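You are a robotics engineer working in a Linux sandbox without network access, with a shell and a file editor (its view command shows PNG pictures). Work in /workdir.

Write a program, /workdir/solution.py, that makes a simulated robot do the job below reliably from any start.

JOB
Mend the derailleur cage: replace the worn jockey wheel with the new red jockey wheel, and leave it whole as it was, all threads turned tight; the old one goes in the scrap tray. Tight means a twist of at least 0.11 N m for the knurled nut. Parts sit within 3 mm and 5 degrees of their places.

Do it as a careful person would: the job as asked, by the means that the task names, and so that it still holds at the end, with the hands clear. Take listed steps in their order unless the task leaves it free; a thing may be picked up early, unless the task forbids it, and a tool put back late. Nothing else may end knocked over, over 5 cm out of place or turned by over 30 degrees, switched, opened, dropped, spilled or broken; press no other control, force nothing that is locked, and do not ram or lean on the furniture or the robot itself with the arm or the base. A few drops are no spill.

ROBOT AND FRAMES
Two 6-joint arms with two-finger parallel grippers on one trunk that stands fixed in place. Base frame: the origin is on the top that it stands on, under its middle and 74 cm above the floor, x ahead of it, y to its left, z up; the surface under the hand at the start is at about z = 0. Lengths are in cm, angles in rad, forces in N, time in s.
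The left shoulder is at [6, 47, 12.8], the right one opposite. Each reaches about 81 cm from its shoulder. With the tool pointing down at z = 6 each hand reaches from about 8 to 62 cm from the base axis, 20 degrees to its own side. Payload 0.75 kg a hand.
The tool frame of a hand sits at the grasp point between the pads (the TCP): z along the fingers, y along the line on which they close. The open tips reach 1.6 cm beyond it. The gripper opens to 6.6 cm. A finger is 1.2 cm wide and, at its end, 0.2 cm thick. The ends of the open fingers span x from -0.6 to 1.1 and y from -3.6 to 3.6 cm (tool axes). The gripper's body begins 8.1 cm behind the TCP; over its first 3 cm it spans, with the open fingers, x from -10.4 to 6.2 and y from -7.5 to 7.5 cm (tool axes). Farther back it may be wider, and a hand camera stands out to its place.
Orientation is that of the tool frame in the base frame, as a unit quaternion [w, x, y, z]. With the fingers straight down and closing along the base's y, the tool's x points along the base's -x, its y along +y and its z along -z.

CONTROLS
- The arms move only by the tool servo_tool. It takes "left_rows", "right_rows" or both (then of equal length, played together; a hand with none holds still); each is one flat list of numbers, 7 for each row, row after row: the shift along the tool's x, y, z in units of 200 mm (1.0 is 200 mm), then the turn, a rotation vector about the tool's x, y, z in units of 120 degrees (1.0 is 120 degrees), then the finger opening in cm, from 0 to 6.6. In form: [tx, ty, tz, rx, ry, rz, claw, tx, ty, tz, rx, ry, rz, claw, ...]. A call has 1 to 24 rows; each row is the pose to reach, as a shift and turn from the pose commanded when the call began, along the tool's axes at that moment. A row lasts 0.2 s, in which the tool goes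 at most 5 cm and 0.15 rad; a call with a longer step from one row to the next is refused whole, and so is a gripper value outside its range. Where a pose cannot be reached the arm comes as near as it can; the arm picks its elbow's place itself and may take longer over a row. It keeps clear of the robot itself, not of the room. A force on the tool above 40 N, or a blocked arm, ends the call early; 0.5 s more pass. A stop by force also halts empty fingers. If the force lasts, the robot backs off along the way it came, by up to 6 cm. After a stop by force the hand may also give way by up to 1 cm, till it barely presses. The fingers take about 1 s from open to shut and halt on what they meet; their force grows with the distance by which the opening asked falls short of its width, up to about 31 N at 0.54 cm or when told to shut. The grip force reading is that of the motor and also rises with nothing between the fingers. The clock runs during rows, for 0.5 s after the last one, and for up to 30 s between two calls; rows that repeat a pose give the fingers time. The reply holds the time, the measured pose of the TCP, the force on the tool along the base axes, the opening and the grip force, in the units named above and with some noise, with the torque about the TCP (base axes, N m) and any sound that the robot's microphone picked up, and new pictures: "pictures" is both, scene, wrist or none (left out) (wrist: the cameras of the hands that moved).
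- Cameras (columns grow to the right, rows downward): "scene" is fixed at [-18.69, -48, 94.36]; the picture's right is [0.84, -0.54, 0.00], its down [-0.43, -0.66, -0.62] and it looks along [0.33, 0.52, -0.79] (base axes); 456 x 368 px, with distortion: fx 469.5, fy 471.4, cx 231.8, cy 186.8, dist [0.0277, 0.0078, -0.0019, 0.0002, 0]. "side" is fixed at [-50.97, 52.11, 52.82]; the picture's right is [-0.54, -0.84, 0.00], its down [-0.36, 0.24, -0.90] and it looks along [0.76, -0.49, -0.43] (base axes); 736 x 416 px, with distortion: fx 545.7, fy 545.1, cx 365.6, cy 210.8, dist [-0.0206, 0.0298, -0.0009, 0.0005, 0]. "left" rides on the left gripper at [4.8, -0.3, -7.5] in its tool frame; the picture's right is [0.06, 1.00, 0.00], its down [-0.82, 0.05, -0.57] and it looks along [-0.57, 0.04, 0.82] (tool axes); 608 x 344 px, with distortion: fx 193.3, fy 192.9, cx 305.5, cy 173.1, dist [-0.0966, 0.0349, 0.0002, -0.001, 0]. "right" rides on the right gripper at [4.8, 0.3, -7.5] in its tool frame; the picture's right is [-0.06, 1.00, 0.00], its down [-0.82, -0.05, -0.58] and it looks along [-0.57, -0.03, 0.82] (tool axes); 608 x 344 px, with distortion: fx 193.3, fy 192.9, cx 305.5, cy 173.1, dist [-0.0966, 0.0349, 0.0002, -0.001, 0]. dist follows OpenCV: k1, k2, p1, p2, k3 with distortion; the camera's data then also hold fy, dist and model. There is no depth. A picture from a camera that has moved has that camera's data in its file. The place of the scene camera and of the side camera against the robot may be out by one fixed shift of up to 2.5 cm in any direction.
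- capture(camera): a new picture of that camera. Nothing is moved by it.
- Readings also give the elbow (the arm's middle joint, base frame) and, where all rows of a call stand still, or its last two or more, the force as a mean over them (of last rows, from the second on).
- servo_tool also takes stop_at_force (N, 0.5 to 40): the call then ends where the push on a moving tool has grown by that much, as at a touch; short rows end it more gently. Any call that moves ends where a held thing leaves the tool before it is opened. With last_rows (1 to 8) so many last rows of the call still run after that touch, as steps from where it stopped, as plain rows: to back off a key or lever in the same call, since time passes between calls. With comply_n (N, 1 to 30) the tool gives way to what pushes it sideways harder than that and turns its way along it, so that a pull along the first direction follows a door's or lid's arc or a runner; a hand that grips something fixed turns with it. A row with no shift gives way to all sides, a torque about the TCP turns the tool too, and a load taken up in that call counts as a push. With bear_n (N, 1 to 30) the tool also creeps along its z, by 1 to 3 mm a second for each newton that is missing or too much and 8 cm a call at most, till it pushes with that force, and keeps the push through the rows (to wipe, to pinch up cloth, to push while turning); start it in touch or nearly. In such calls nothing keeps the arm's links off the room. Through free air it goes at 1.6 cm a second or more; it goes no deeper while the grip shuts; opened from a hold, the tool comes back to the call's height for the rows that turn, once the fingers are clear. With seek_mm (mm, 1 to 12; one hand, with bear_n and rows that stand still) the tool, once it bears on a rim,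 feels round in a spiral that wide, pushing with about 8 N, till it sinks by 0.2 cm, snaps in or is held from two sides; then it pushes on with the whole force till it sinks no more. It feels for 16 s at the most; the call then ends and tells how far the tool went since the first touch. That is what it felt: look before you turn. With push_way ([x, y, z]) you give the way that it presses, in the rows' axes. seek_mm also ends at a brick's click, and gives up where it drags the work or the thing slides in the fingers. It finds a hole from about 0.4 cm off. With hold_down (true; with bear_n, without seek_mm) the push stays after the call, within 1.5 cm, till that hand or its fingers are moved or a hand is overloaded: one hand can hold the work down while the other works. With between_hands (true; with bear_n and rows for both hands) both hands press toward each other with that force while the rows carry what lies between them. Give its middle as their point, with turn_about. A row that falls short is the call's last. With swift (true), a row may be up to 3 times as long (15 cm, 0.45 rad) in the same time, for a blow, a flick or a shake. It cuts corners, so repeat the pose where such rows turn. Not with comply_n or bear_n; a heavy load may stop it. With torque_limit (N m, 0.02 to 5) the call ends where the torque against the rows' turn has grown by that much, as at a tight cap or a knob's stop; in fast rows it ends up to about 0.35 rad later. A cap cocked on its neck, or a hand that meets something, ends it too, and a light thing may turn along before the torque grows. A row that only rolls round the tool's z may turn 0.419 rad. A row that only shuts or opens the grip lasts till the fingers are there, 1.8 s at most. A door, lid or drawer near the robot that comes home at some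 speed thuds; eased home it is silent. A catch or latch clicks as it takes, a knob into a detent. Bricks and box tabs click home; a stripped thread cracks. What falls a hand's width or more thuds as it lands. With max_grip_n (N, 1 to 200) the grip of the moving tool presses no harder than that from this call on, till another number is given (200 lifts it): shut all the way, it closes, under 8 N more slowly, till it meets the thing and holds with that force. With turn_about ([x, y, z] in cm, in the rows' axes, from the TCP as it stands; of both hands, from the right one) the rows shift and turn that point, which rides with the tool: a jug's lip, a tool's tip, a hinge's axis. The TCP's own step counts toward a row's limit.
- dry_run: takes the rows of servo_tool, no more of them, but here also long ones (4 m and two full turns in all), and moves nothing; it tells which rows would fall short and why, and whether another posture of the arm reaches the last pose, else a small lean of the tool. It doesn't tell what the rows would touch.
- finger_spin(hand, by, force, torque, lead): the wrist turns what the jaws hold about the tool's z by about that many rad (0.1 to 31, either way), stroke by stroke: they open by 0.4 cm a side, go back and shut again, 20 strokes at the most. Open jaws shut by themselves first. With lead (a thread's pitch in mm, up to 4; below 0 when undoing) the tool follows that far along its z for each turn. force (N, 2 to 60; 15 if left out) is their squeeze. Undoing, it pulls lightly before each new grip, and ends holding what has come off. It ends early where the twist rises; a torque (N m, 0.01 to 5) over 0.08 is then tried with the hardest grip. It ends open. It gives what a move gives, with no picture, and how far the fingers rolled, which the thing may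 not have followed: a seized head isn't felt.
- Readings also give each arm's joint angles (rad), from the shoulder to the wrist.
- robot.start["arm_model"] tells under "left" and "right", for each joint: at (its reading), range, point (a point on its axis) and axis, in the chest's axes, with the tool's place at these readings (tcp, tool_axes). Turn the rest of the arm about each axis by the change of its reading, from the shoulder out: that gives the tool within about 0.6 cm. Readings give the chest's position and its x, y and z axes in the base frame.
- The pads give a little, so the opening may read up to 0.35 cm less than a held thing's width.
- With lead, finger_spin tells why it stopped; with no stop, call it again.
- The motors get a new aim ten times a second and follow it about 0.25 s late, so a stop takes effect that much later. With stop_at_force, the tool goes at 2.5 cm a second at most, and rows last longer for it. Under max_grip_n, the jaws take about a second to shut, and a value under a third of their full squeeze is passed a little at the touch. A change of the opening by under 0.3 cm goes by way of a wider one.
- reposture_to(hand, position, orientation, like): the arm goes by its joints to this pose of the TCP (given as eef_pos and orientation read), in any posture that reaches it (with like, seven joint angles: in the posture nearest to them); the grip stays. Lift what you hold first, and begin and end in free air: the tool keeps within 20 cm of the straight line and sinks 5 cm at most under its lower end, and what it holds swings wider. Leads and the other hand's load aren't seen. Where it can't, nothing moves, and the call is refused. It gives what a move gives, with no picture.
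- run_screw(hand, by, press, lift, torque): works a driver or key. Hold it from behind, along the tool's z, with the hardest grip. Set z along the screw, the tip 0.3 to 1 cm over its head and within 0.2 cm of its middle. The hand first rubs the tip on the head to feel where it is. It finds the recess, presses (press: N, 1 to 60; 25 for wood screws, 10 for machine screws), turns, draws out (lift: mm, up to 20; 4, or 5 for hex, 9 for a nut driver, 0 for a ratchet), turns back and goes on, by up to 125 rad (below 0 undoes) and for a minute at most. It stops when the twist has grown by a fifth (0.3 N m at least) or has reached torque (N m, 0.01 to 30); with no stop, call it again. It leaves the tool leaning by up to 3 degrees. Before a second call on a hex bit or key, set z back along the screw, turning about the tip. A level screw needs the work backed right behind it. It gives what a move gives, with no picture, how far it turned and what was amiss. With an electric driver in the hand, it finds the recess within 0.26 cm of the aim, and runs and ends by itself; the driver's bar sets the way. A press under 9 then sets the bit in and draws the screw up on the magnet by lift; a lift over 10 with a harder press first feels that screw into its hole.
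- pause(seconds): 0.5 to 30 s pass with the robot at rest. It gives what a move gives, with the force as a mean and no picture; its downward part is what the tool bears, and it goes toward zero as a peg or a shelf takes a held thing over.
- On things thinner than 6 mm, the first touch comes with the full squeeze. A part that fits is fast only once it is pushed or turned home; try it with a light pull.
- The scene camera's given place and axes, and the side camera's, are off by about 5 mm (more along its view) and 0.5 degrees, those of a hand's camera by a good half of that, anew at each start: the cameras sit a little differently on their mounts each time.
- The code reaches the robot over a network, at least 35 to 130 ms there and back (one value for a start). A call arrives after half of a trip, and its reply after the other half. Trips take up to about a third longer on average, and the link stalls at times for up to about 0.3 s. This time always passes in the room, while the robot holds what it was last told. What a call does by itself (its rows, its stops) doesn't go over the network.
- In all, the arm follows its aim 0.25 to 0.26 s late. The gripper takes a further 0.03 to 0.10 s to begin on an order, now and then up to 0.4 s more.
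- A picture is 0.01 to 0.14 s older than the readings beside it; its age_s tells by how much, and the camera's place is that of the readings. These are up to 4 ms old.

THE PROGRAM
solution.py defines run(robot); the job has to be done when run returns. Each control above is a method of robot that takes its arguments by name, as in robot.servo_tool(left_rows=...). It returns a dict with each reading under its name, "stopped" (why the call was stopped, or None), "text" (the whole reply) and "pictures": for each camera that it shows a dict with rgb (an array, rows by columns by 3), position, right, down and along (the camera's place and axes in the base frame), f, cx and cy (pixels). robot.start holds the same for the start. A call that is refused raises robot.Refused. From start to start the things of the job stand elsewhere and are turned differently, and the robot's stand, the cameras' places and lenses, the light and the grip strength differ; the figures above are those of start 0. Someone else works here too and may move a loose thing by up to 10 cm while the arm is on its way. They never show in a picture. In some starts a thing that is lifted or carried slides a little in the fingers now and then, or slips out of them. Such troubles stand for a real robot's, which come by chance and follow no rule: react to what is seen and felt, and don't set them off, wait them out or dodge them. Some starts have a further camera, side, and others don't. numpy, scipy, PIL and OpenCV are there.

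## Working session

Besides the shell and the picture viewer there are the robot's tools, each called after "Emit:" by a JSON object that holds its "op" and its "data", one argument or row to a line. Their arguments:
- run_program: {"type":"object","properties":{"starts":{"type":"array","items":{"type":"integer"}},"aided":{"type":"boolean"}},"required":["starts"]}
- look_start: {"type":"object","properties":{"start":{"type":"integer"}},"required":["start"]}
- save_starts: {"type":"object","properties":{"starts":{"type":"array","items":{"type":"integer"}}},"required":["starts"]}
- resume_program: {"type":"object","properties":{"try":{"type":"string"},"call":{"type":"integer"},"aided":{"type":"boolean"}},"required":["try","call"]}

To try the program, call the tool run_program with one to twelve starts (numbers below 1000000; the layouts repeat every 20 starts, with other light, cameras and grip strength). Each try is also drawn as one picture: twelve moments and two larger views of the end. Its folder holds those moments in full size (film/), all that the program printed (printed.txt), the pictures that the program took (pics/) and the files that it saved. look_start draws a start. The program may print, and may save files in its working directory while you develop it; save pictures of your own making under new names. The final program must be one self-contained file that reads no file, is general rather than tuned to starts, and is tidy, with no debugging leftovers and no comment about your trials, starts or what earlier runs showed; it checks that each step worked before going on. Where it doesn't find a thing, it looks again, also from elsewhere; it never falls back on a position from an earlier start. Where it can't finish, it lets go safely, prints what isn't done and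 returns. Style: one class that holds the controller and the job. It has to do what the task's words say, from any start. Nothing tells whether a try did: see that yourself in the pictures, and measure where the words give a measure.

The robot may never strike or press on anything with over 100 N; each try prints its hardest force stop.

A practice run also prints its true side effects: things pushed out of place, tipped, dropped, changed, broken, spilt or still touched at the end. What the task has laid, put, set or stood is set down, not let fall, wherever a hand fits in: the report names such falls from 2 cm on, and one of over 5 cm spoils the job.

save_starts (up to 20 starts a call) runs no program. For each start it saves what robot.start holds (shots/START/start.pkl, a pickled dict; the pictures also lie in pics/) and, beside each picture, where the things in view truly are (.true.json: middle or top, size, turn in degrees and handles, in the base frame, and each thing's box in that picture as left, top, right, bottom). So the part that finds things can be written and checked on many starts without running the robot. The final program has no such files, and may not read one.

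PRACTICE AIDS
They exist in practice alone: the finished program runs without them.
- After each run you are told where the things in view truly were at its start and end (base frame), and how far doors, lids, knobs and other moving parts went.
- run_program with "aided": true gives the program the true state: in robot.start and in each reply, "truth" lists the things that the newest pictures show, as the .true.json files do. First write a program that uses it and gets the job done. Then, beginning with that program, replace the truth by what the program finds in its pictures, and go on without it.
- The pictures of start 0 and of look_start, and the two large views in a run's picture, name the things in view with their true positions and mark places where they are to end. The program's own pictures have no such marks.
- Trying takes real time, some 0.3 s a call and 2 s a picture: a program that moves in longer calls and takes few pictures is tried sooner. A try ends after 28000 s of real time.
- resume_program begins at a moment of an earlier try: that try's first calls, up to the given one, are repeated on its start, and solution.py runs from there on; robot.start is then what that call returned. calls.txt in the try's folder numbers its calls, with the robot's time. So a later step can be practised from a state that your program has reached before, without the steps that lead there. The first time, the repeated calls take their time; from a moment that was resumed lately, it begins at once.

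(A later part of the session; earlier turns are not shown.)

```bash
cd /workdir; cat > tools_truth.py <<'E'
import json,glob,pickle
for s in range(20):
    seen={}
    for f in sorted(glob.glob(f'shots/{s}/pics/*.true.json')):
        for t in json.load(open(f))['things']:
            if 'centre' in t: seen[(t['name'],tuple(t['centre']))]=t
    d=pickle.load(open(f'shots/{s}/start.pkl','rb'))
    print('---',s,list(d['pictures']),d['left_eef_pos'],d['right_eef_pos'],d['chest position'],d['arm_model']['left']['point'][0],d['arm_model']['right']['point'][0], d['pictures']['scene']['position'],d['pictures']['scene']['rgb'].shape,d['pictures']['left']['rgb'].shape,d['pictures']['left']['f'])
    for k,t in sorted(seen.items()): print('   ',t['name'],t['centre'],t['size'],t['yaw'],t['foot_top_z'])
E
python3 tools_truth.py
```

```text
--- 0 ['scene', 'right', 'left', 'side'] [37.06, 37.46, 24.26] [39.44, -46.97, 20.17] [0.01, -0.0, 12.81] [6.0, 47.0, -4.8] [6.0, -47.0, -4.8] [-18.69 -48.    94.36] (368, 456, 3) (344, 608, 3) 193.3
    bearing seal [12.0, -4.2, 6.0] [2.7, 2.7, 0.4] -90.0 [5.8, 6.2]
    bearing seal [12.0, 4.2, 6.0] [2.7, 2.7, 0.4] -90.0 [5.8, 6.2]
    cage plate [12.0, 0.0, 7.3] [11.3, 2.9, 1.3] -90.0 [6.7, 8.0]
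    knurled nut [12.0, -4.2, 7.7] [1.9, 1.9, 1.1] -90.0 [7.1, 8.2]
    knurled nut [12.0, 4.2, 7.7] [1.9, 1.9, 1.1] -90.0 [7.1, 8.2]
    leaflet [43.2, -1.1, 13.3] [42.0, 19.3, 26.5] -88.0 [0.0, 26.5]
    masking tape [52.2, -43.0, 1.3] [11.2, 11.2, 2.5] -76.0 [0.0, 2.5]
    oil can [49.8, 43.0, 9.3] [18.6, 7.8, 18.6] -104.0 [0.0, 18.6]
    red jockey wheel [10.4, -23.2, 2.2] [5.4, 5.4, 0.8] -62.0 [1.8, 2.6]
    red jockey wheel [12.0, 4.2, 5.4] [5.4, 5.4, 0.8] -90.0 [5.0, 5.8]
    scrap tray [12.0, 28.0, 1.5] [13.0, 10.0, 3.0] -90.0 [0.0, 3.0]
    wheel rest [10.4, -23.2, 0.9] [9.0, 7.5, 1.8] -62.0 [0.0, 1.8]
    worn jockey wheel [12.0, -4.2, 5.4] [5.4, 5.4, 0.8] -90.0 [5.0, 5.8]
--- 1 ['scene', 'right', 'left', 'side'] [28.41, 30.82, 35.2] [39.43, -47.03, 20.2] [-0.0, 0.01, 12.82] [6.0, 47.0, -4.8] [6.0, -47.0, -4.8] [ 31.45   5.52 107.34] (368, 456, 3) (344, 608, 3) 193.3
    bearing seal [12.0, -4.2, 6.0] [2.7, 2.7, 0.4] -90.0 [5.8, 6.2]
    bearing seal [12.0, 4.2, 6.0] [2.7, 2.7, 0.4] -90.0 [5.8, 6.2]
    cage plate [12.0, 0.0, 7.3] [11.3, 2.9, 1.3] -90.0 [6.7, 8.0]
    knurled nut [12.0, -4.2, 7.7] [1.9, 1.9, 1.1] -90.0 [7.1, 8.2]
    knurled nut [12.0, 4.2, 7.7] [1.9, 1.9, 1.1] -90.0 [7.1, 8.2]
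    leaflet [41.9, -10.5, 13.3] [42.0, 19.3, 26.5] -77.0 [0.0, 26.5]
    masking tape [52.2, -43.0, 1.3] [11.2, 11.2, 2.5] -76.0 [0.0, 2.5]
    oil can [49.8, 43.0, 9.3] [18.6, 7.8, 18.6] -104.0 [0.0, 18.6]
    red jockey wheel [12.0, 4.2, 5.4] [5.4, 5.4, 0.8] -90.0 [5.0, 5.8]
    red jockey wheel [15.0, -22.1, 2.2] [5.4, 5.4, 0.8] -119.0 [1.8, 2.6]
    scrap tray [12.0, 28.0, 1.5] [13.0, 10.0, 3.0] -90.0 [0.0, 3.0]
    wheel rest [15.0, -22.1, 0.9] [9.0, 7.5, 1.8] -119.0 [0.0, 1.8]
    worn jockey wheel [12.0, -4.2, 5.4] [5.4, 5.4, 0.8] -90.0 [5.0, 5.8]
--- 2 ['scene', 'right', 'left', 'side'] [30.52, 28.68, 31.16] [28.48, -3.32, 24.04] [0.01, 0.0, 12.79] [6.0, 47.0, -4.8] [6.0, -47.0, -4.8] [-19.09  13.14  97.39] (368, 456, 3) (344, 608, 3) 193.3
    bearing seal [12.0, -4.2, 6.0] [2.7, 2.7, 0.4] -90.0 [5.8, 6.2]
    bearing seal [12.0, 4.2, 6.0] [2.7, 2.7, 0.4] -90.0 [5.8, 6.2]
    cage plate [12.0, 0.0, 7.3] [11.3, 2.9, 1.3] -90.0 [6.7, 8.0]
    knurled nut [12.0, -4.2, 7.7] [1.9, 1.9, 1.1] -90.0 [7.1, 8.2]
    knurled nut [12.0, 4.2, 7.7] [1.9, 1.9, 1.1] -90.0 [7.1, 8.2]
    leaflet [41.5, -12.0, 13.3] [42.0, 19.3, 26.5] -78.0 [0.0, 26.5]
    oil can [49.8, 43.1, 9.3] [18.6, 7.8, 18.6] -104.0 [0.0, 18.6]
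    red jockey wheel [12.0, 4.2, 5.4] [5.4, 5.4, 0.8] -90.0 [5.0, 5.8]
    red jockey wheel [16.7, -26.3, 2.2] [5.4, 5.4, 0.8] -97.0 [1.8, 2.6]
    scrap tray [12.0, 28.0, 1.5] [13.0, 10.0, 3.0] -90.0 [0.0, 3.0]
    wheel rest [16.7, -26.3, 0.9] [9.0, 7.5, 1.8] -97.0 [0.0, 1.8]
    worn jockey wheel [12.0, -4.2, 5.4] [5.4, 5.4, 0.8] -90.0 [5.0, 5.8]
--- 3 ['scene', 'right', 'left', 'side'] [28.4, 21.25, 31.81] [28.61, -3.14, 24.02] [0.0, -0.02, 12.79] [6.0, 47.0, -4.8] [6.0, -47.0, -4.8] [-3.66  1.92 99.13] (368, 456, 3) (344, 608, 3) 193.3
    bearing seal [12.0, -4.2, 6.0] [2.7, 2.7, 0.4] -90.0 [5.8, 6.2]
    bearing seal [12.0, 4.2, 6.0] [2.7, 2.7, 0.4] -90.0 [5.8, 6.2]
    cage plate [12.0, 0.0, 7.3] [11.3, 2.9, 1.3] -90.0 [6.7, 8.0]
    dust cover [12.0, -4.2, 6.4] [2.1, 2.1, 0.4] -90.0 [6.2, 6.7]
    knurled nut [12.0, -4.2, 7.7] [1.9, 1.9, 1.1] -90.0 [7.1, 8.2]
    knurled nut [12.0, 4.2, 7.7] [1.9, 1.9, 1.1] -90.0 [7.1, 8.2]
    leaflet [42.4, -11.7, 13.3] [42.0, 19.3, 26.5] -106.0 [0.0, 26.5]
    oil can [49.8, 43.1, 9.3] [18.6, 7.8, 18.6] -104.0 [0.0, 18.6]
    red jockey wheel [11.3, -20.3, 2.2] [5.4, 5.4, 0.8] -113.0 [1.8, 2.6]
    red jockey wheel [12.0, 4.2, 5.4] [5.4, 5.4, 0.8] -90.0 [5.0, 5.8]
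    scrap tray [12.0, 28.0, 1.5] [13.0, 10.0, 3.0] -90.0 [0.0, 3.0]
    wheel rest [11.3, -20.3, 0.9] [9.0, 7.5, 1.8] -113.0 [0.0, 1.8]
    worn jockey wheel [12.0, -4.2, 5.4] [5.4, 5.4, 0.8] -90.0 [5.0, 5.8]
--- 4 ['scene', 'right', 'left', 'side'] [36.25, 37.7, 24.35] [34.69, -5.64, 24.03] [-0.01, 0.01, 12.8] [6.0, 47.0, -4.8] [6.0, -47.0, -4.8] [-17.29  20.35  96.19] (368, 456, 3) (344, 608, 3) 193.3
    bearing seal [12.0, -4.2, 6.0] [2.7, 2.7, 0.4] -90.0 [5.8, 6.2]
    bearing seal [12.0, 4.2, 6.0] [2.7, 2.7, 0.4] -90.0 [5.8, 6.2]
    cage plate [12.0, 0.0, 7.3] [11.3, 2.9, 1.3] -90.0 [6.7, 8.0]
    dust cover [12.0, 4.2, 6.4] [2.1, 2.1, 0.4] -90.0 [6.2, 6.7]
    knurled nut [12.0, -4.2, 7.7] [1.9, 1.9, 1.1] -90.0 [7.1, 8.2]
    knurled nut [12.0, 4.2, 7.7] [1.9, 1.9, 1.1] -90.0 [7.1, 8.2]
    leaflet [38.7, 7.0, 13.3] [42.0, 19.3, 26.5] -72.0 [0.0, 26.5]
    oil can [49.8, 43.1, 9.3] [18.6, 7.8, 18.6] -104.0 [0.0, 18.6]
    red jockey wheel [11.8, -26.6, 2.2] [5.4, 5.4, 0.8] -85.0 [1.8, 2.6]
    red jockey wheel [12.0, 4.2, 5.4] [5.4, 5.4, 0.8] -90.0 [5.0, 5.8]
    scrap tray [12.0, 28.0, 1.5] [13.0, 10.0, 3.0] -90.0 [0.0, 3.0]
    wheel rest [11.8, -26.6, 0.9] [9.0, 7.5, 1.8] -85.0 [0.0, 1.8]
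    worn jockey wheel [12.0, -4.2, 5.4] [5.4, 5.4, 0.8] -90.0 [5.0, 5.8]
--- 5 ['scene', 'right', 'left', 'side'] [34.06, 9.29, 24.07] [30.2, -18.3, 24.27] [0.01, -0.0, 12.79] [6.0, 47.0, -4.8] [6.0, -47.0, -4.8] [ 2.97 -4.56 97.75] (368, 456, 3) (344, 608, 3) 193.3
    bearing seal [12.0, -9.2, 6.0] [2.7, 2.7, 0.4] -90.0 [5.8, 6.2]
    bearing seal [12.0, -0.8, 6.0] [2.7, 2.7, 0.4] -90.0 [5.8, 6.2]
    cage plate [12.0, -5.0, 7.3] [11.3, 2.9, 1.3] -90.0 [6.7, 8.0]
    knurled nut [12.0, -9.2, 7.7] [1.9, 1.9, 1.1] -90.0 [7.1, 8.2]
    knurled nut [12.0, -0.8, 7.7] [1.9, 1.9, 1.1] -90.0 [7.1, 8.2]
    leaflet [45.4, -9.9, 13.3] [42.0, 19.3, 26.5] -99.0 [0.0, 26.5]
    masking tape [52.2, -48.0, 1.3] [11.2, 11.2, 2.5] -76.0 [0.0, 2.5]
    oil can [49.8, 38.0, 9.3] [18.6, 7.8, 18.6] -104.0 [0.0, 18.6]
    red jockey wheel [5.5, -17.8, 2.2] [5.4, 5.4, 0.8] -53.0 [1.8, 2.6]
    red jockey wheel [12.0, -0.8, 5.4] [5.4, 5.4, 0.8] -90.0 [5.0, 5.8]
    scrap tray [12.0, 23.0, 1.5] [13.0, 10.0, 3.0] -90.0 [0.0, 3.0]
    wheel rest [5.5, -17.8, 0.9] [9.0, 7.5, 1.8] -53.0 [0.0, 1.8]
    worn jockey wheel [12.0, -9.2, 5.4] [5.4, 5.4, 0.8] -90.0 [5.0, 5.8]
--- 6 ['scene', 'right', 'left', 'side'] [26.97, 23.06, 33.56] [28.72, -0.93, 24.01] [0.0, -0.01, 12.8] [6.0, 47.0, -4.8] [6.0, -47.0, -4.8] [-14.76  -9.    90.89] (368, 456, 3) (344, 608, 3) 193.3
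    bearing seal [12.0, -4.2, 6.0] [2.7, 2.7, 0.4] -90.0 [5.8, 6.2]
    bearing seal [12.0, 4.2, 6.0] [2.7, 2.7, 0.4] -90.0 [5.8, 6.2]
    cage plate [12.0, 0.0, 7.3] [11.3, 2.9, 1.3] -90.0 [6.7, 8.0]
    knurled nut [12.0, -4.2, 7.7] [1.9, 1.9, 1.1] -90.0 [7.1, 8.2]
    knurled nut [12.0, 4.2, 7.7] [1.9, 1.9, 1.1] -90.0 [7.1, 8.2]
    leaflet [39.4, -5.9, 13.3] [42.0, 19.3, 26.5] -100.0 [0.0, 26.5]
    oil can [49.8, 43.0, 9.3] [18.6, 7.8, 18.6] -104.0 [0.0, 18.6]
    red jockey wheel [1.7, -15.5, 2.2] [5.4, 5.4, 0.8] -55.0 [1.8, 2.6]
    red jockey wheel [12.0, 4.2, 5.4] [5.4, 5.4, 0.8] -90.0 [5.0, 5.8]
    scrap tray [12.0, 28.0, 1.5] [13.0, 10.0, 3.0] -90.0 [0.0, 3.0]
    wheel rest [1.7, -15.5, 0.9] [9.0, 7.5, 1.8] -55.0 [0.0, 1.8]
    worn jockey wheel [12.0, -4.2, 5.4] [5.4, 5.4, 0.8] -90.0 [5.0, 5.8]
--- 7 ['scene', 'right', 'left', 'side'] [32.48, 14.08, 27.56] [30.86, -17.1, 24.24] [-0.0, 0.0, 12.81] [6.0, 47.0, -4.8] [6.0, -47.0, -4.8] [ -6.95  -6.68 100.62] (368, 456, 3) (344, 608, 3) 193.3
    bearing seal [12.0, -9.2, 6.0] [2.7, 2.7, 0.4] -90.0 [5.8, 6.2]
    bearing seal [12.0, -0.8, 6.0] [2.7, 2.7, 0.4] -90.0 [5.8, 6.2]
    cage plate [12.0, -5.0, 7.3] [11.3, 2.9, 1.3] -90.0 [6.7, 8.0]
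    knurled nut [12.0, -9.2, 7.7] [1.9, 1.9, 1.1] -90.0 [7.1, 8.2]
    knurled nut [12.0, -0.8, 7.7] [1.9, 1.9, 1.1] -90.0 [7.1, 8.2]
    leaflet [42.8, -12.8, 13.3] [42.0, 19.3, 26.5] -76.0 [0.0, 26.5]
    masking tape [52.2, -48.0, 1.3] [11.2, 11.2, 2.5] -76.0 [0.0, 2.5]
    oil can [49.8, 38.0, 9.3] [18.6, 7.8, 18.6] -104.0 [0.0, 18.6]
    red jockey wheel [12.0, -0.8, 5.4] [5.4, 5.4, 0.8] -90.0 [5.0, 5.8]
    red jockey wheel [16.5, -24.2, 2.2] [5.4, 5.4, 0.8] -67.0 [1.8, 2.6]
    scrap tray [12.0, 23.0, 1.5] [13.0, 10.0, 3.0] -90.0 [0.0, 3.0]
    wheel rest [16.5, -24.2, 0.9] [9.0, 7.5, 1.8] -67.0 [0.0, 1.8]
    worn jockey wheel [12.0, -9.2, 5.4] [5.4, 5.4, 0.8] -90.0 [5.0, 5.8]
--- 8 ['scene', 'right', 'left', 'side'] [31.61, 27.45, 24.34] [28.48, -3.77, 26.27] [-0.02, 0.0, 12.79] [6.0, 47.0, -4.8] [6.0, -47.0, -4.8] [-9.62 14.69 98.34] (368, 456, 3) (344, 608, 3) 193.3
    bearing seal [12.0, -4.2, 6.0] [2.7, 2.7, 0.4] -90.0 [5.8, 6.2]
    bearing seal [12.0, 4.2, 6.0] [2.7, 2.7, 0.4] -90.0 [5.8, 6.2]
    cage plate [12.0, 0.0, 7.3] [11.3, 2.9, 1.3] -90.0 [6.7, 8.0]
    dust cover [12.0, -4.2, 6.4] [2.1, 2.1, 0.4] -90.0 [6.2, 6.7]
    knurled nut [12.0, -4.2, 7.7] [1.9, 1.9, 1.1] -90.0 [7.1, 8.2]
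    knurled nut [12.0, 4.2, 7.7] [1.9, 1.9, 1.1] -90.0 [7.1, 8.2]
    leaflet [36.8, 6.5, 13.3] [42.0, 19.3, 26.5] -105.0 [0.0, 26.5]
    oil can [49.8, 43.0, 9.3] [18.6, 7.8, 18.6] -104.0 [0.0, 18.6]
    red jockey wheel [10.0, -26.8, 2.2] [5.4, 5.4, 0.8] -73.0 [1.8, 2.6]
    red jockey wheel [12.0, 4.2, 5.4] [5.4, 5.4, 0.8] -90.0 [5.0, 5.8]
    scrap tray [12.0, 28.0, 1.5] [13.0, 10.0, 3.0] -90.0 [0.0, 3.0]
    wheel rest [10.0, -26.8, 0.9] [9.0, 7.5, 1.8] -73.0 [0.0, 1.8]
    worn jockey wheel [12.0, -4.2, 5.4] [5.4, 5.4, 0.8] -90.0 [5.0, 5.8]
--- 9 ['scene', 'right', 'left', 'side'] [30.91, 28.31, 30.39] [34.77, -5.09, 24.02] [-0.02, -0.01, 12.8] [6.0, 47.0, -4.8] [6.0, -47.0, -4.8] [ 10.19  -5.52 103.42] (368, 456, 3) (344, 608, 3) 193.3
    bearing seal [12.0, -4.2, 6.0] [2.7, 2.7, 0.4] -90.0 [5.8, 6.2]
    bearing seal [12.0, 4.2, 6.0] [2.7, 2.7, 0.4] -90.0 [5.8, 6.2]
    cage plate [12.0, 0.0, 7.3] [11.3, 2.9, 1.3] -90.0 [6.7, 8.0]
    dust cover [12.0, 4.2, 6.4] [2.1, 2.1, 0.4] -90.0 [6.2, 6.7]
    knurled nut [12.0, -4.2, 7.7] [1.9, 1.9, 1.1] -90.0 [7.1, 8.2]
    knurled nut [12.0, 4.2, 7.7] [1.9, 1.9, 1.1] -90.0 [7.1, 8.2]
    leaflet [43.4, -11.2, 13.3] [42.0, 19.3, 26.5] -82.0 [0.0, 26.5]
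    oil can [49.8, 43.1, 9.3] [18.6, 7.8, 18.6] -104.0 [0.0, 18.6]
    red jockey wheel [12.0, 4.2, 5.4] [5.4, 5.4, 0.8] -90.0 [5.0, 5.8]
    red jockey wheel [20.0, -17.6, 2.2] [5.4, 5.4, 0.8] -96.0 [1.8, 2.6]
    scrap tray [12.0, 28.0, 1.5] [13.0, 10.0, 3.0] -90.0 [0.0, 3.0]
    wheel rest [20.0, -17.6, 0.9] [9.0, 7.5, 1.8] -96.0 [0.0, 1.8]
    worn jockey wheel [12.0, -4.2, 5.4] [5.4, 5.4, 0.8] -90.0 [5.0, 5.8]
--- 10 ['scene', 'right', 'left', 'side'] [26.79, 23.26, 32.79] [28.62, -3.15, 24.05] [0.01, -0.01, 12.8] [6.0, 47.0, -4.8] [6.0, -47.0, -4.8] [-14.51 -11.04  96.34] (368, 456, 3) (344, 608, 3) 193.3
    bearing seal [12.0, -4.2, 6.0] [2.7, 2.7, 0.4] -90.0 [5.8, 6.2]
    bearing seal [12.0, 4.2, 6.0] [2.7, 2.7, 0.4] -90.0 [5.8, 6.2]
    cage plate [12.0, 0.0, 7.3] [11.3, 2.9, 1.3] -90.0 [6.7, 8.0]
    knurled nut [12.0, -4.2, 7.7] [1.9, 1.9, 1.1] -90.0 [7.1, 8.2]
    knurled nut [12.0, 4.2, 7.7] [1.9, 1.9, 1.1] -90.0 [7.1, 8.2]
    leaflet [41.1, -5.8, 13.3] [42.0, 19.3, 26.5] -104.0 [0.0, 26.5]
    oil can [49.8, 43.1, 9.3] [18.6, 7.8, 18.6] -104.0 [0.0, 18.6]
    red jockey wheel [12.0, 4.2, 5.4] [5.4, 5.4, 0.8] -90.0 [5.0, 5.8]
    red jockey wheel [16.3, -24.7, 2.2] [5.4, 5.4, 0.8] -64.0 [1.8, 2.6]
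    scrap tray [12.0, 28.0, 1.5] [13.0, 10.0, 3.0] -90.0 [0.0, 3.0]
    wheel rest [16.3, -24.7, 0.9] [9.0, 7.5, 1.8] -64.0 [0.0, 1.8]
    worn jockey wheel [12.0, -4.2, 5.4] [5.4, 5.4, 0.8] -90.0 [5.0, 5.8]
--- 11 ['scene', 'right', 'left', 'side'] [36.88, 35.52, 29.01] [28.68, -2.1, 24.23] [-0.01, 0.01, 12.81] [6.0, 47.0, -4.8] [6.0, -47.0, -4.8] [-40.12  66.96  31.26] (368, 456, 3) (344, 608, 3) 193.3
    bearing seal [12.0, -4.2, 6.0] [2.7, 2.7, 0.4] -90.0 [5.8, 6.2]
    bearing seal [12.0, 4.2, 6.0] [2.7, 2.7, 0.4] -90.0 [5.8, 6.2]
    cage plate [12.0, 0.0, 7.3] [11.3, 2.9, 1.3] -90.0 [6.7, 8.0]
    dust cover [12.0, 4.2, 6.4] [2.1, 2.1, 0.4] -90.0 [6.2, 6.7]
    knurled nut [12.0, -4.2, 7.7] [1.9, 1.9, 1.1] -90.0 [7.1, 8.2]
    knurled nut [12.0, 4.2, 7.7] [1.9, 1.9, 1.1] -90.0 [7.1, 8.2]
    leaflet [40.4, -1.2, 13.3] [42.0, 19.3, 26.5] -71.0 [0.0, 26.5]
    oil can [49.8, 43.0, 9.3] [18.6, 7.8, 18.6] -104.0 [0.0, 18.6]
    red jockey wheel [12.0, 4.2, 5.4] [5.4, 5.4, 0.8] -90.0 [5.0, 5.8]
    red jockey wheel [12.6, -25.2, 2.2] [5.4, 5.4, 0.8] -98.0 [1.8, 2.6]
    scrap tray [12.0, 28.0, 1.5] [13.0, 10.0, 3.0] -90.0 [0.0, 3.0]
    wheel rest [12.6, -25.2, 0.9] [9.0, 7.5, 1.8] -98.0 [0.0, 1.8]
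    worn jockey wheel [12.0, -4.2, 5.4] [5.4, 5.4, 0.8] -90.0 [5.0, 5.8]
--- 12 ['scene', 'right', 'left', 'side'] [31.68, 27.48, 33.47] [39.5, -46.96, 20.22] [-0.01, -0.0, 12.77] [6.0, 47.0, -4.8] [6.0, -47.0, -4.8] [-10.76 -33.45 102.57] (368, 456, 3) (344, 608, 3) 193.3
    bearing seal [12.0, -4.2, 6.0] [2.7, 2.7, 0.4] -90.0 [5.8, 6.2]
    bearing seal [12.0, 4.2, 6.0] [2.7, 2.7, 0.4] -90.0 [5.8, 6.2]
    cage plate [12.0, 0.0, 7.3] [11.3, 2.9, 1.3] -90.0 [6.7, 8.0]
    knurled nut [12.0, -4.2, 7.7] [1.9, 1.9, 1.1] -90.0 [7.1, 8.2]
    knurled nut [12.0, 4.2, 7.7] [1.9, 1.9, 1.1] -90.0 [7.1, 8.2]
    leaflet [44.8, -0.6, 13.3] [42.0, 19.3, 26.5] -82.0 [0.0, 26.5]
    masking tape [52.2, -43.0, 1.3] [11.2, 11.2, 2.5] -76.0 [0.0, 2.5]
    oil can [49.8, 43.0, 9.3] [18.6, 7.8, 18.6] -104.0 [0.0, 18.6]
    red jockey wheel [12.0, 4.2, 5.4] [5.4, 5.4, 0.8] -90.0 [5.0, 5.8]
    red jockey wheel [19.5, -23.5, 2.2] [5.4, 5.4, 0.8] -92.0 [1.8, 2.6]
    scrap tray [12.0, 28.0, 1.5] [13.0, 10.0, 3.0] -90.0 [0.0, 3.0]
    wheel rest [19.5, -23.5, 0.9] [9.0, 7.5, 1.8] -92.0 [0.0, 1.8]
    worn jockey wheel [12.0, -4.2, 5.4] [5.4, 5.4, 0.8] -90.0 [5.0, 5.8]
--- 13 ['scene', 'right', 'left', 'side'] [32.73, 13.31, 24.22] [32.87, -12.63, 24.18] [-0.0, 0.0, 12.8] [6.0, 47.0, -4.8] [6.0, -47.0, -4.8] [-9.7   1.84 96.13] (368, 456, 3) (344, 608, 3) 193.3
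    bearing seal [12.0, -9.2, 6.0] [2.7, 2.7, 0.4] -90.0 [5.8, 6.2]
    bearing seal [12.0, -0.8, 6.0] [2.7, 2.7, 0.4] -90.0 [5.8, 6.2]
    cage plate [12.0, -5.0, 7.3] [11.3, 2.9, 1.3] -90.0 [6.7, 8.0]
    dust cover [12.0, -0.8, 6.4] [2.1, 2.1, 0.4] -90.0 [6.2, 6.7]
    knurled nut [12.0, -9.2, 7.7] [1.9, 1.9, 1.1] -90.0 [7.1, 8.2]
    knurled nut [12.0, -0.8, 7.7] [1.9, 1.9, 1.1] -90.0 [7.1, 8.2]
    leaflet [40.0, -6.1, 13.3] [42.0, 19.3, 26.5] -100.0 [0.0, 26.5]
    oil can [49.8, 38.1, 9.3] [18.6, 7.8, 18.6] -104.0 [0.0, 18.6]
    red jockey wheel [4.6, -27.4, 2.2] [5.4, 5.4, 0.8] -97.0 [1.8, 2.6]
    red jockey wheel [12.0, -0.8, 5.4] [5.4, 5.4, 0.8] -90.0 [5.0, 5.8]
    scrap tray [12.0, 23.0, 1.5] [13.0, 10.0, 3.0] -90.0 [0.0, 3.0]
    wheel rest [4.6, -27.4, 0.9] [9.0, 7.5, 1.8] -97.0 [0.0, 1.8]
    worn jockey wheel [12.0, -9.2, 5.4] [5.4, 5.4, 0.8] -90.0 [5.0, 5.8]
--- 14 ['scene', 'right', 'left', 'side'] [37.09, 37.82, 30.37] [28.7, -1.52, 24.36] [0.01, -0.01, 12.79] [6.0, 47.0, -4.8] [6.0, -47.0, -4.8] [ 28.73   8.71 102.35] (368, 456, 3) (344, 608, 3) 193.3
    bearing seal [12.0, -4.2, 6.0] [2.7, 2.7, 0.4] -90.0 [5.8, 6.2]
    bearing seal [12.0, 4.2, 6.0] [2.7, 2.7, 0.4] -90.0 [5.8, 6.2]
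    cage plate [12.0, 0.0, 7.3] [11.3, 2.9, 1.3] -90.0 [6.7, 8.0]
    knurled nut [12.0, -4.2, 7.7] [1.9, 1.9, 1.1] -90.0 [7.1, 8.2]
    knurled nut [12.0, 4.2, 7.7] [1.9, 1.9, 1.1] -90.0 [7.1, 8.2]
    leaflet [38.4, -6.9, 13.3] [42.0, 19.3, 26.5] -105.0 [0.0, 26.5]
    oil can [49.8, 43.0, 9.3] [18.6, 7.8, 18.6] -104.0 [0.0, 18.6]
    red jockey wheel [5.3, -24.1, 2.2] [5.4, 5.4, 0.8] -124.0 [1.8, 2.6]
    red jockey wheel [12.0, 4.2, 5.4] [5.4, 5.4, 0.8] -90.0 [5.0, 5.8]
    scrap tray [12.0, 28.0, 1.5] [13.0, 10.0, 3.0] -90.0 [0.0, 3.0]
    wheel rest [5.3, -24.1, 0.9] [9.0, 7.5, 1.8] -124.0 [0.0, 1.8]
    worn jockey wheel [12.0, -4.2, 5.4] [5.4, 5.4, 0.8] -90.0 [5.0, 5.8]
--- 15 ['scene', 'right', 'left', 'side'] [41.65, 33.93, 24.23] [39.5, -47.04, 20.21] [-0.0, 0.01, 12.81] [6.0, 47.0, -4.8] [6.0, -47.0, -4.8] [ 34.73  19.98 104.56] (368, 456, 3) (344, 608, 3) 193.3
    bearing seal [12.0, -4.2, 6.0] [2.7, 2.7, 0.4] -90.0 [5.8, 6.2]
    bearing seal [12.0, 4.2, 6.0] [2.7, 2.7, 0.4] -90.0 [5.8, 6.2]
    cage plate [12.0, 0.0, 7.3] [11.3, 2.9, 1.3] -90.0 [6.7, 8.0]
    knurled nut [12.0, -4.2, 7.7] [1.9, 1.9, 1.1] -90.0 [7.1, 8.2]
    knurled nut [12.0, 4.2, 7.7] [1.9, 1.9, 1.1] -90.0 [7.1, 8.2]
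    leaflet [35.4, 7.2, 13.3] [42.0, 19.3, 26.5] -98.0 [0.0, 26.5]
    masking tape [52.2, -43.0, 1.3] [11.2, 11.2, 2.5] -76.0 [0.0, 2.5]
    oil can [49.8, 43.0, 9.3] [18.6, 7.8, 18.6] -104.0 [0.0, 18.6]
    red jockey wheel [12.0, 4.2, 5.4] [5.4, 5.4, 0.8] -90.0 [5.0, 5.8]
    red jockey wheel [17.2, -24.0, 2.2] [5.4, 5.4, 0.8] -99.0 [1.8, 2.6]
    scrap tray [12.0, 28.0, 1.5] [13.0, 10.0, 3.0] -90.0 [0.0, 3.0]
    wheel rest [17.2, -24.0, 0.9] [9.0, 7.5, 1.8] -99.0 [0.0, 1.8]
    worn jockey wheel [12.0, -4.2, 5.4] [5.4, 5.4, 0.8] -90.0 [5.0, 5.8]
--- 16 ['scene', 'right', 'left', 'side'] [32.04, 26.9, 24.32] [28.72, -0.96, 24.07] [-0.0, 0.01, 12.79] [6.0, 47.0, -4.8] [6.0, -47.0, -4.8] [-15.85  23.72  93.53] (368, 456, 3) (344, 608, 3) 193.3
    bearing seal [12.0, -4.2, 6.0] [2.7, 2.7, 0.4] -90.0 [5.8, 6.2]
    bearing seal [12.0, 4.2, 6.0] [2.7, 2.7, 0.4] -90.0 [5.8, 6.2]
    cage plate [12.0, 0.0, 7.3] [11.3, 2.9, 1.3] -90.0 [6.7, 8.0]
    knurled nut [12.0, -4.2, 7.7] [1.9, 1.9, 1.1] -90.0 [7.1, 8.2]
    knurled nut [12.0, 4.2, 7.7] [1.9, 1.9, 1.1] -90.0 [7.1, 8.2]
    leaflet [37.2, -10.2, 13.3] [42.0, 19.3, 26.5] -87.0 [0.0, 26.5]
    oil can [49.8, 43.1, 9.3] [18.6, 7.8, 18.6] -104.0 [0.0, 18.6]
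    red jockey wheel [12.0, 4.2, 5.4] [5.4, 5.4, 0.8] -90.0 [5.0, 5.8]
    red jockey wheel [15.4, -20.2, 2.2] [5.4, 5.4, 0.8] -124.0 [1.8, 2.6]
    scrap tray [12.0, 28.0, 1.5] [13.0, 10.0, 3.0] -90.0 [0.0, 3.0]
    wheel rest [15.4, -20.2, 0.9] [9.0, 7.5, 1.8] -124.0 [0.0, 1.8]
    worn jockey wheel [12.0, -4.2, 5.4] [5.4, 5.4, 0.8] -90.0 [5.0, 5.8]
--- 17 ['scene', 'right', 'left', 'side'] [31.51, 31.44, 31.91] [28.77, -1.07, 24.0] [-0.02, -0.0, 12.79] [6.0, 47.0, -4.8] [6.0, -47.0, -4.8] [-9.78  7.85 94.63] (368, 456, 3) (344, 608, 3) 193.3
    bearing seal [12.0, -4.2, 6.0] [2.7, 2.7, 0.4] -90.0 [5.8, 6.2]
    bearing seal [12.0, 4.2, 6.0] [2.7, 2.7, 0.4] -90.0 [5.8, 6.2]
    cage plate [12.0, 0.0, 7.3] [11.3, 2.9, 1.3] -90.0 [6.7, 8.0]
    knurled nut [12.0, -4.2, 7.7] [1.9, 1.9, 1.1] -90.0 [7.1, 8.2]
    knurled nut [12.0, 4.2, 7.7] [1.9, 1.9, 1.1] -90.0 [7.1, 8.2]
    leaflet [40.9, 0.3, 13.3] [42.0, 19.3, 26.5] -100.0 [0.0, 26.5]
    oil can [49.8, 43.1, 9.3] [18.6, 7.8, 18.6] -104.0 [0.0, 18.6]
    red jockey wheel [12.0, 4.2, 5.4] [5.4, 5.4, 0.8] -90.0 [5.0, 5.8]
    red jockey wheel [13.2, -18.4, 2.2] [5.4, 5.4, 0.8] -94.0 [1.8, 2.6]
    scrap tray [12.0, 28.0, 1.5] [13.0, 10.0, 3.0] -90.0 [0.0, 3.0]
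    wheel rest [13.2, -18.4, 0.9] [9.0, 7.5, 1.8] -94.0 [0.0, 1.8]
    worn jockey wheel [12.0, -4.2, 5.4] [5.4, 5.4, 0.8] -90.0 [5.0, 5.8]
--- 18 ['scene', 'right', 'left', 'side'] [32.84, 25.96, 28.89] [34.84, -4.83, 24.03] [-0.01, -0.02, 12.81] [6.0, 47.0, -4.8] [6.0, -47.0, -4.8] [-11.25 -12.54  95.49] (368, 456, 3) (344, 608, 3) 193.3
    bearing seal [12.0, -4.2, 6.0] [2.7, 2.7, 0.4] -90.0 [5.8, 6.2]
    bearing seal [12.0, 4.2, 6.0] [2.7, 2.7, 0.4] -90.0 [5.8, 6.2]
    cage plate [12.0, 0.0, 7.3] [11.3, 2.9, 1.3] -90.0 [6.7, 8.0]
    knurled nut [12.0, -4.2, 7.7] [1.9, 1.9, 1.1] -90.0 [7.1, 8.2]
    knurled nut [12.0, 4.2, 7.7] [1.9, 1.9, 1.1] -90.0 [7.1, 8.2]
    leaflet [40.5, 6.7, 13.3] [42.0, 19.3, 26.5] -76.0 [0.0, 26.5]
    oil can [49.8, 43.0, 9.3] [18.6, 7.8, 18.6] -104.0 [0.0, 18.6]
    red jockey wheel [12.0, 4.2, 5.4] [5.4, 5.4, 0.8] -90.0 [5.0, 5.8]
    red jockey wheel [22.1, -25.8, 2.2] [5.4, 5.4, 0.8] -97.0 [1.8, 2.6]
    scrap tray [12.0, 28.0, 1.5] [13.0, 10.0, 3.0] -90.0 [0.0, 3.0]
    wheel rest [22.1, -25.8, 0.9] [9.0, 7.5, 1.8] -97.0 [0.0, 1.8]
    worn jockey wheel [12.0, -4.2, 5.4] [5.4, 5.4, 0.8] -90.0 [5.0, 5.8]
--- 19 ['scene', 'right', 'left', 'side'] [39.62, 29.83, 24.19] [39.5, -46.94, 20.23] [0.02, -0.01, 12.8] [6.0, 47.0, -4.8] [6.0, -47.0, -4.8] [-34.09  68.08  39.09] (368, 456, 3) (344, 608, 3) 193.3
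    bearing seal [12.0, -4.2, 6.0] [2.7, 2.7, 0.4] -90.0 [5.8, 6.2]
    bearing seal [12.0, 4.2, 6.0] [2.7, 2.7, 0.4] -90.0 [5.8, 6.2]
    cage plate [12.0, 0.0, 7.3] [11.3, 2.9, 1.3] -90.0 [6.7, 8.0]
    knurled nut [12.0, -4.2, 7.7] [1.9, 1.9, 1.1] -90.0 [7.1, 8.2]
    knurled nut [12.0, 4.2, 7.7] [1.9, 1.9, 1.1] -90.0 [7.1, 8.2]
    leaflet [39.8, -8.0, 13.3] [42.0, 19.3, 26.5] -103.0 [0.0, 26.5]
    masking tape [52.2, -43.0, 1.3] [11.2, 11.2, 2.5] -76.0 [0.0, 2.5]
    oil can [49.8, 43.0, 9.3] [18.6, 7.8, 18.6] -104.0 [0.0, 18.6]
    red jockey wheel [11.1, -18.8, 2.2] [5.4, 5.4, 0.8] -118.0 [1.8, 2.6]
    red jockey wheel [12.0, 4.2, 5.4] [5.4, 5.4, 0.8] -90.0 [5.0, 5.8]
    scrap tray [12.0, 28.0, 1.5] [13.0, 10.0, 3.0] -90.0 [0.0, 3.0]
    wheel rest [11.1, -18.8, 0.9] [9.0, 7.5, 1.8] -118.0 [0.0, 1.8]
    worn jockey wheel [12.0, -4.2, 5.4] [5.4, 5.4, 0.8] -90.0 [5.0, 5.8]
```

```bash
cd /workdir; mkdir -p v; cat > v/m.py <<'E'
import pickle,cv2,numpy as np
ims=[];
for s in range(20):
    d=pickle.load(open(f'shots/{s}/start.pkl','rb'))
    ims.append(d['pictures']['scene']['rgb'][...,::-1])
cv2.imwrite('v/scenes_a.png',np.vstack([np.hstack(ims[i:i+4]) for i in (0,4,8)]))
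cv2.imwrite('v/scenes_b.png',np.vstack([np.hstack(ims[i:i+4]) for i in (12,16)]))
d=pickle.load(open(f'shots/0/start.pkl','rb'))
im=d['pictures']['side']['rgb'][...,::-1]
cv2.imwrite('v/side0.png',cv2.resize(im[70:340,200:560],None,fx=4,fy=4,interpolation=cv2.INTER_CUBIC))
E
python3 v/m.py
```

```text
(no output)
```

View /workdir/v/scenes_a.png

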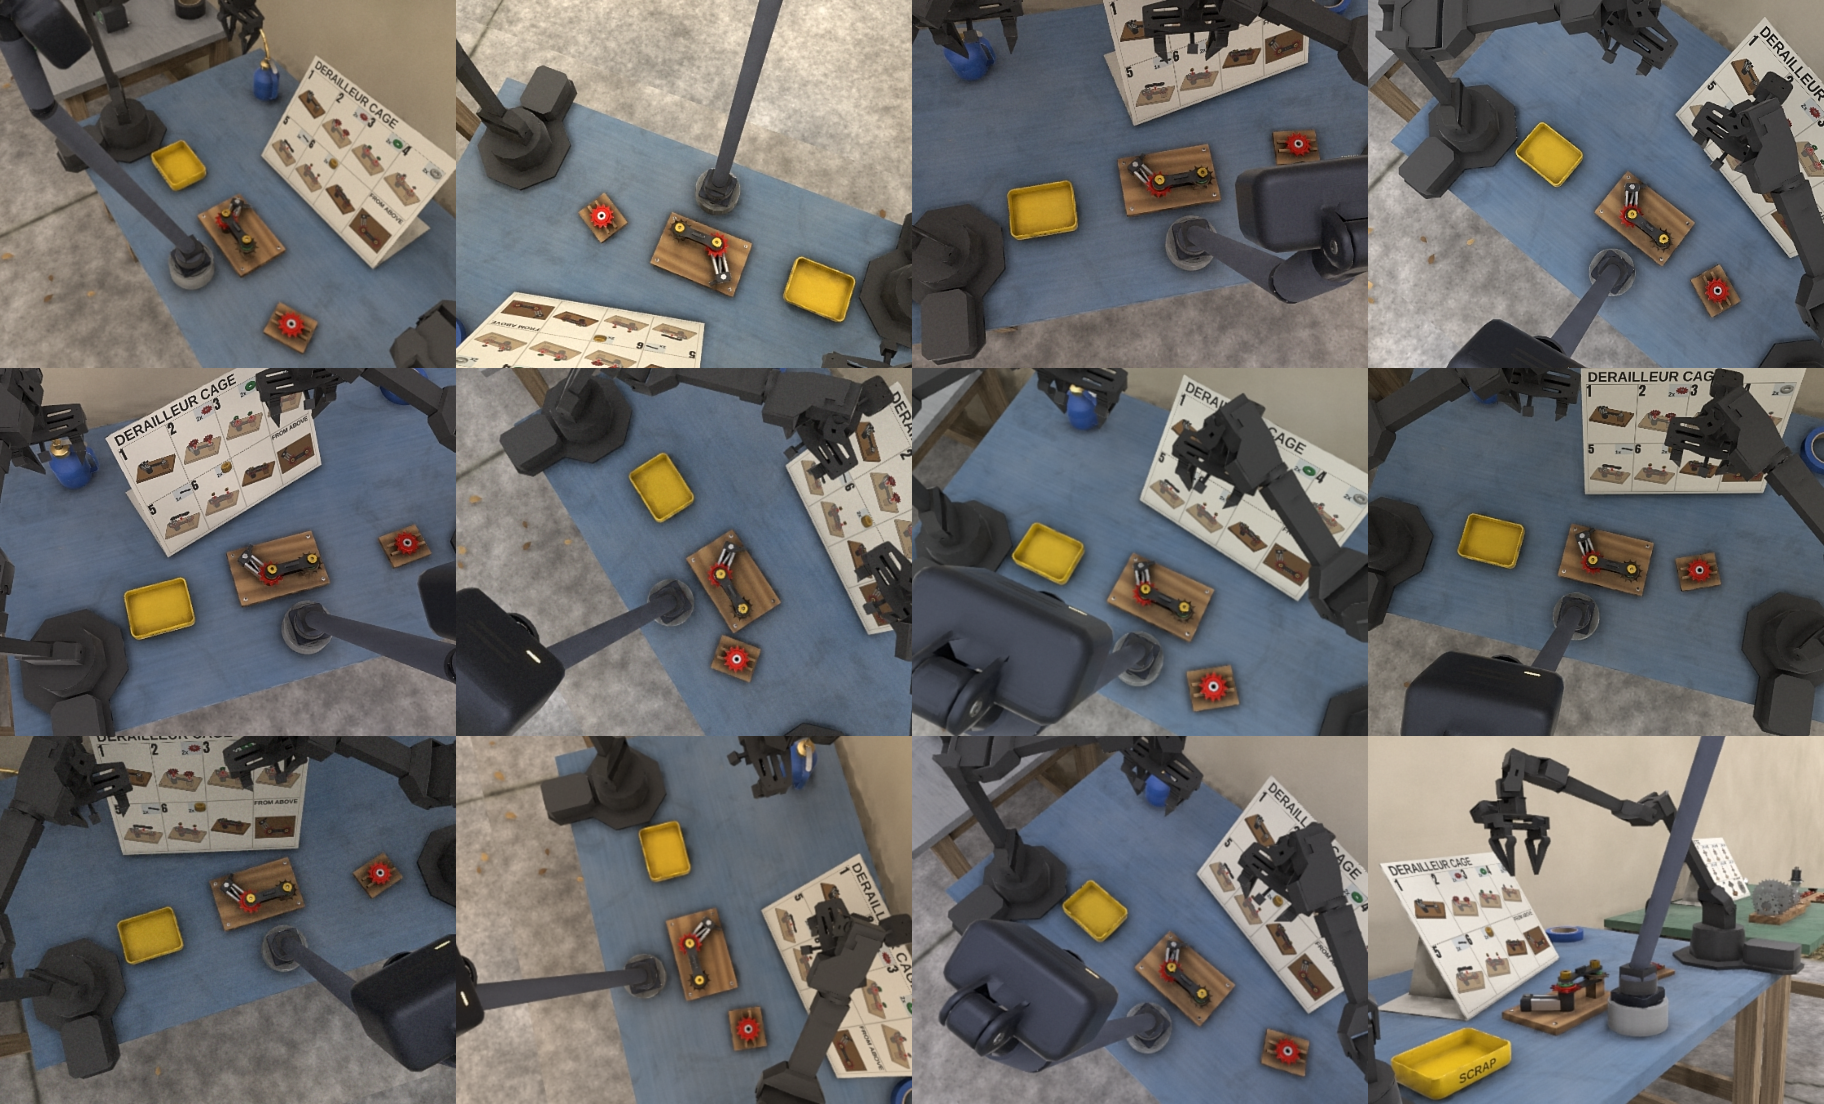

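View /workdir/v/side0.png

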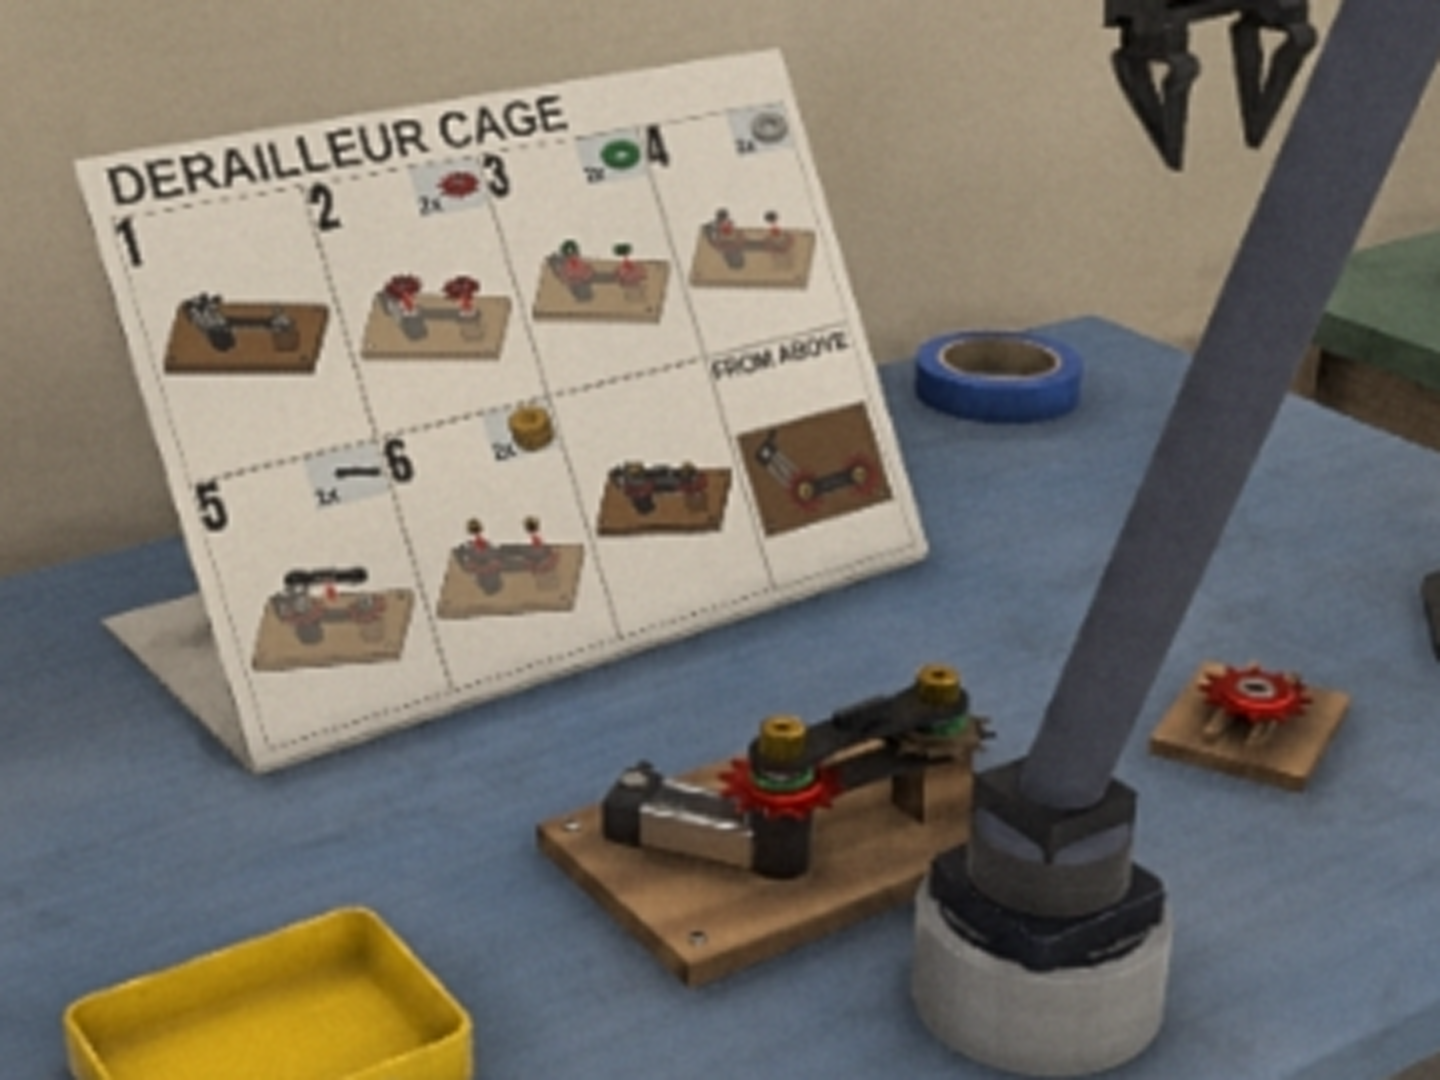

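```bash
cd /workdir; mkdir -p dev; cat > dev/base.py <<'E'
import numpy as np, pickle, os, time
from scipy.spatial.transform import Rotation as Rot
DOWN=np.array([[-1.,0,0],[0,1,0],[0,0,-1]])
def Rz(a): return Rot.from_rotvec([0,0,a]).as_matrix()
def rv(v): return Rot.from_rotvec(v).as_matrix()
def q2R(q): return Rot.from_quat([q[1],q[2],q[3],q[0]]).as_matrix()
np.set_printoptions(precision=3,suppress=True,linewidth=200)
class Dev:
    def __init__(s,robot):
        s.r=robot; s.last=robot.start; s.log=[]; s.cmd={}; s.claw={}
        for h in('left','right'):
            s.cmd[h]=s.pose(h); s.claw[h]=min(6.6,s.last[h+'_gripper_width'])
        s.rec('start',robot.start)
    def rec(s,tag,o):
        d=dict(o); d['tag']=tag; d['cmd']={h:(c[0].copy(),c[1].copy()) for h,c in s.cmd.items()}; d['claw']=dict(s.claw); s.log.append(d)
        if 'right_eef_pos' in o: s.last=o
        return o
    def save(s): pickle.dump(s.log,open('log.pkl','wb'))
    def pose(s,h): return np.array(s.last[h+'_eef_pos'],float),q2R(s.last[h+'_orientation'])
    def go(s,h,p=None,R=None,claw=None,step=3.0,hold=0,pic=None,tag='',rstep=0.14,**kw):
        p0,R0=s.cmd[h]; p=p0 if p is None else np.array(p,float); R=R0 if R is None else R
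        if claw is not None: s.claw[h]=claw
        w=Rot.from_matrix(R0.T@R).as_rotvec()
        n=int(max(1,np.ceil(np.linalg.norm(p-p0)/step),np.ceil(np.linalg.norm(w)/rstep)))
        way=[(p0+(p-p0)*k/n,R0@rv(w*k/n)) for k in range(1,n+1)]+[(p,R)]*hold
        while way:
            part,way=way[:24],way[24:]
            a,A=s.cmd[h]; rows=[]
            for b,B in part: rows+=list(A.T@(b-a)/20)+list(Rot.from_matrix(A.T@B).as_rotvec()/np.radians(120))+[s.claw[h]]
            k=dict(kw); k[h+'_rows']=[float(x) for x in rows]
            if pic and not way: k['pictures']=pic
            o=s.r.servo_tool(**k); s.cmd[h]=part[-1]; s.rec(tag,o)
            if o['stopped']: print('STOP',o['stopped']); break
        s.show(h,tag)
        return o
    def show(s,h,tag=''):
        o=s.last; m,M=s.pose(h); p,R=s.cmd[h]
        print(len(s.log)-1,tag,h,'t',o['t'],'pos',m,'err',m-p,'rerr',np.degrees(Rot.from_matrix(M@R.T).as_rotvec()).round(2),'F',o[h+'_contact_force'],'M',o[h+'_moment'],'w',o[h+'_gripper_width'],'g',o[h+'_gripper_force'])
E
cat > dev/e1.py <<'E'
def run(robot):
    d=Dev(robot)
    try:
        print(os.getcwd(),[a for a in dir(robot) if not a.startswith('_')])
        print(robot.start.get('truth'))
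        h='right'
        o=d.go(h,[22,-25,22],DOWN,pic='both')
        print(o['text']); print(o.keys())
        d.go(h,[14,-4.2,22],DOWN,pic='both')
        d.go(h,[13,-4.2,16],DOWN,pic='wrist')
        d.go(h,[12,-4.2,12],DOWN,pic='both')
        o=d.rec('cap',robot.capture(camera='side')); print(o['text'],o.keys())
        for c in (5,4,3,2,1,0,6.6): d.go(h,claw=c,hold=3,pic='wrist')
        for a in (30,60,90):
            d.go(h,[12,-4.2,12],Rz(np.radians(a))@DOWN,pic='wrist')
        d.rec('cap',robot.capture(camera='side'))
        R=Rz(np.radians(90))@DOWN
        d.go(h,[12,0,12],R,pic='wrist')
        d.go(h,[12,4.2,12],R,pic='wrist')
        d.go(h,[12,-10,12],R,pic='wrist')
        d.go(h,[12,-12,7],R,pic='wrist')
        d.go(h,[12,-12,12],R,pic='wrist')
        d.go(h,[10.4,-23.2,12],R,pic='wrist')
        d.go(h,[10.4,-23.2,6],R,pic='wrist')
        d.go(h,[10.4,-23.2,18],R,pic='wrist')
    finally:
        d.save()
E
cat dev/base.py dev/e1.py > solution.py
```

```text
(no output)
```

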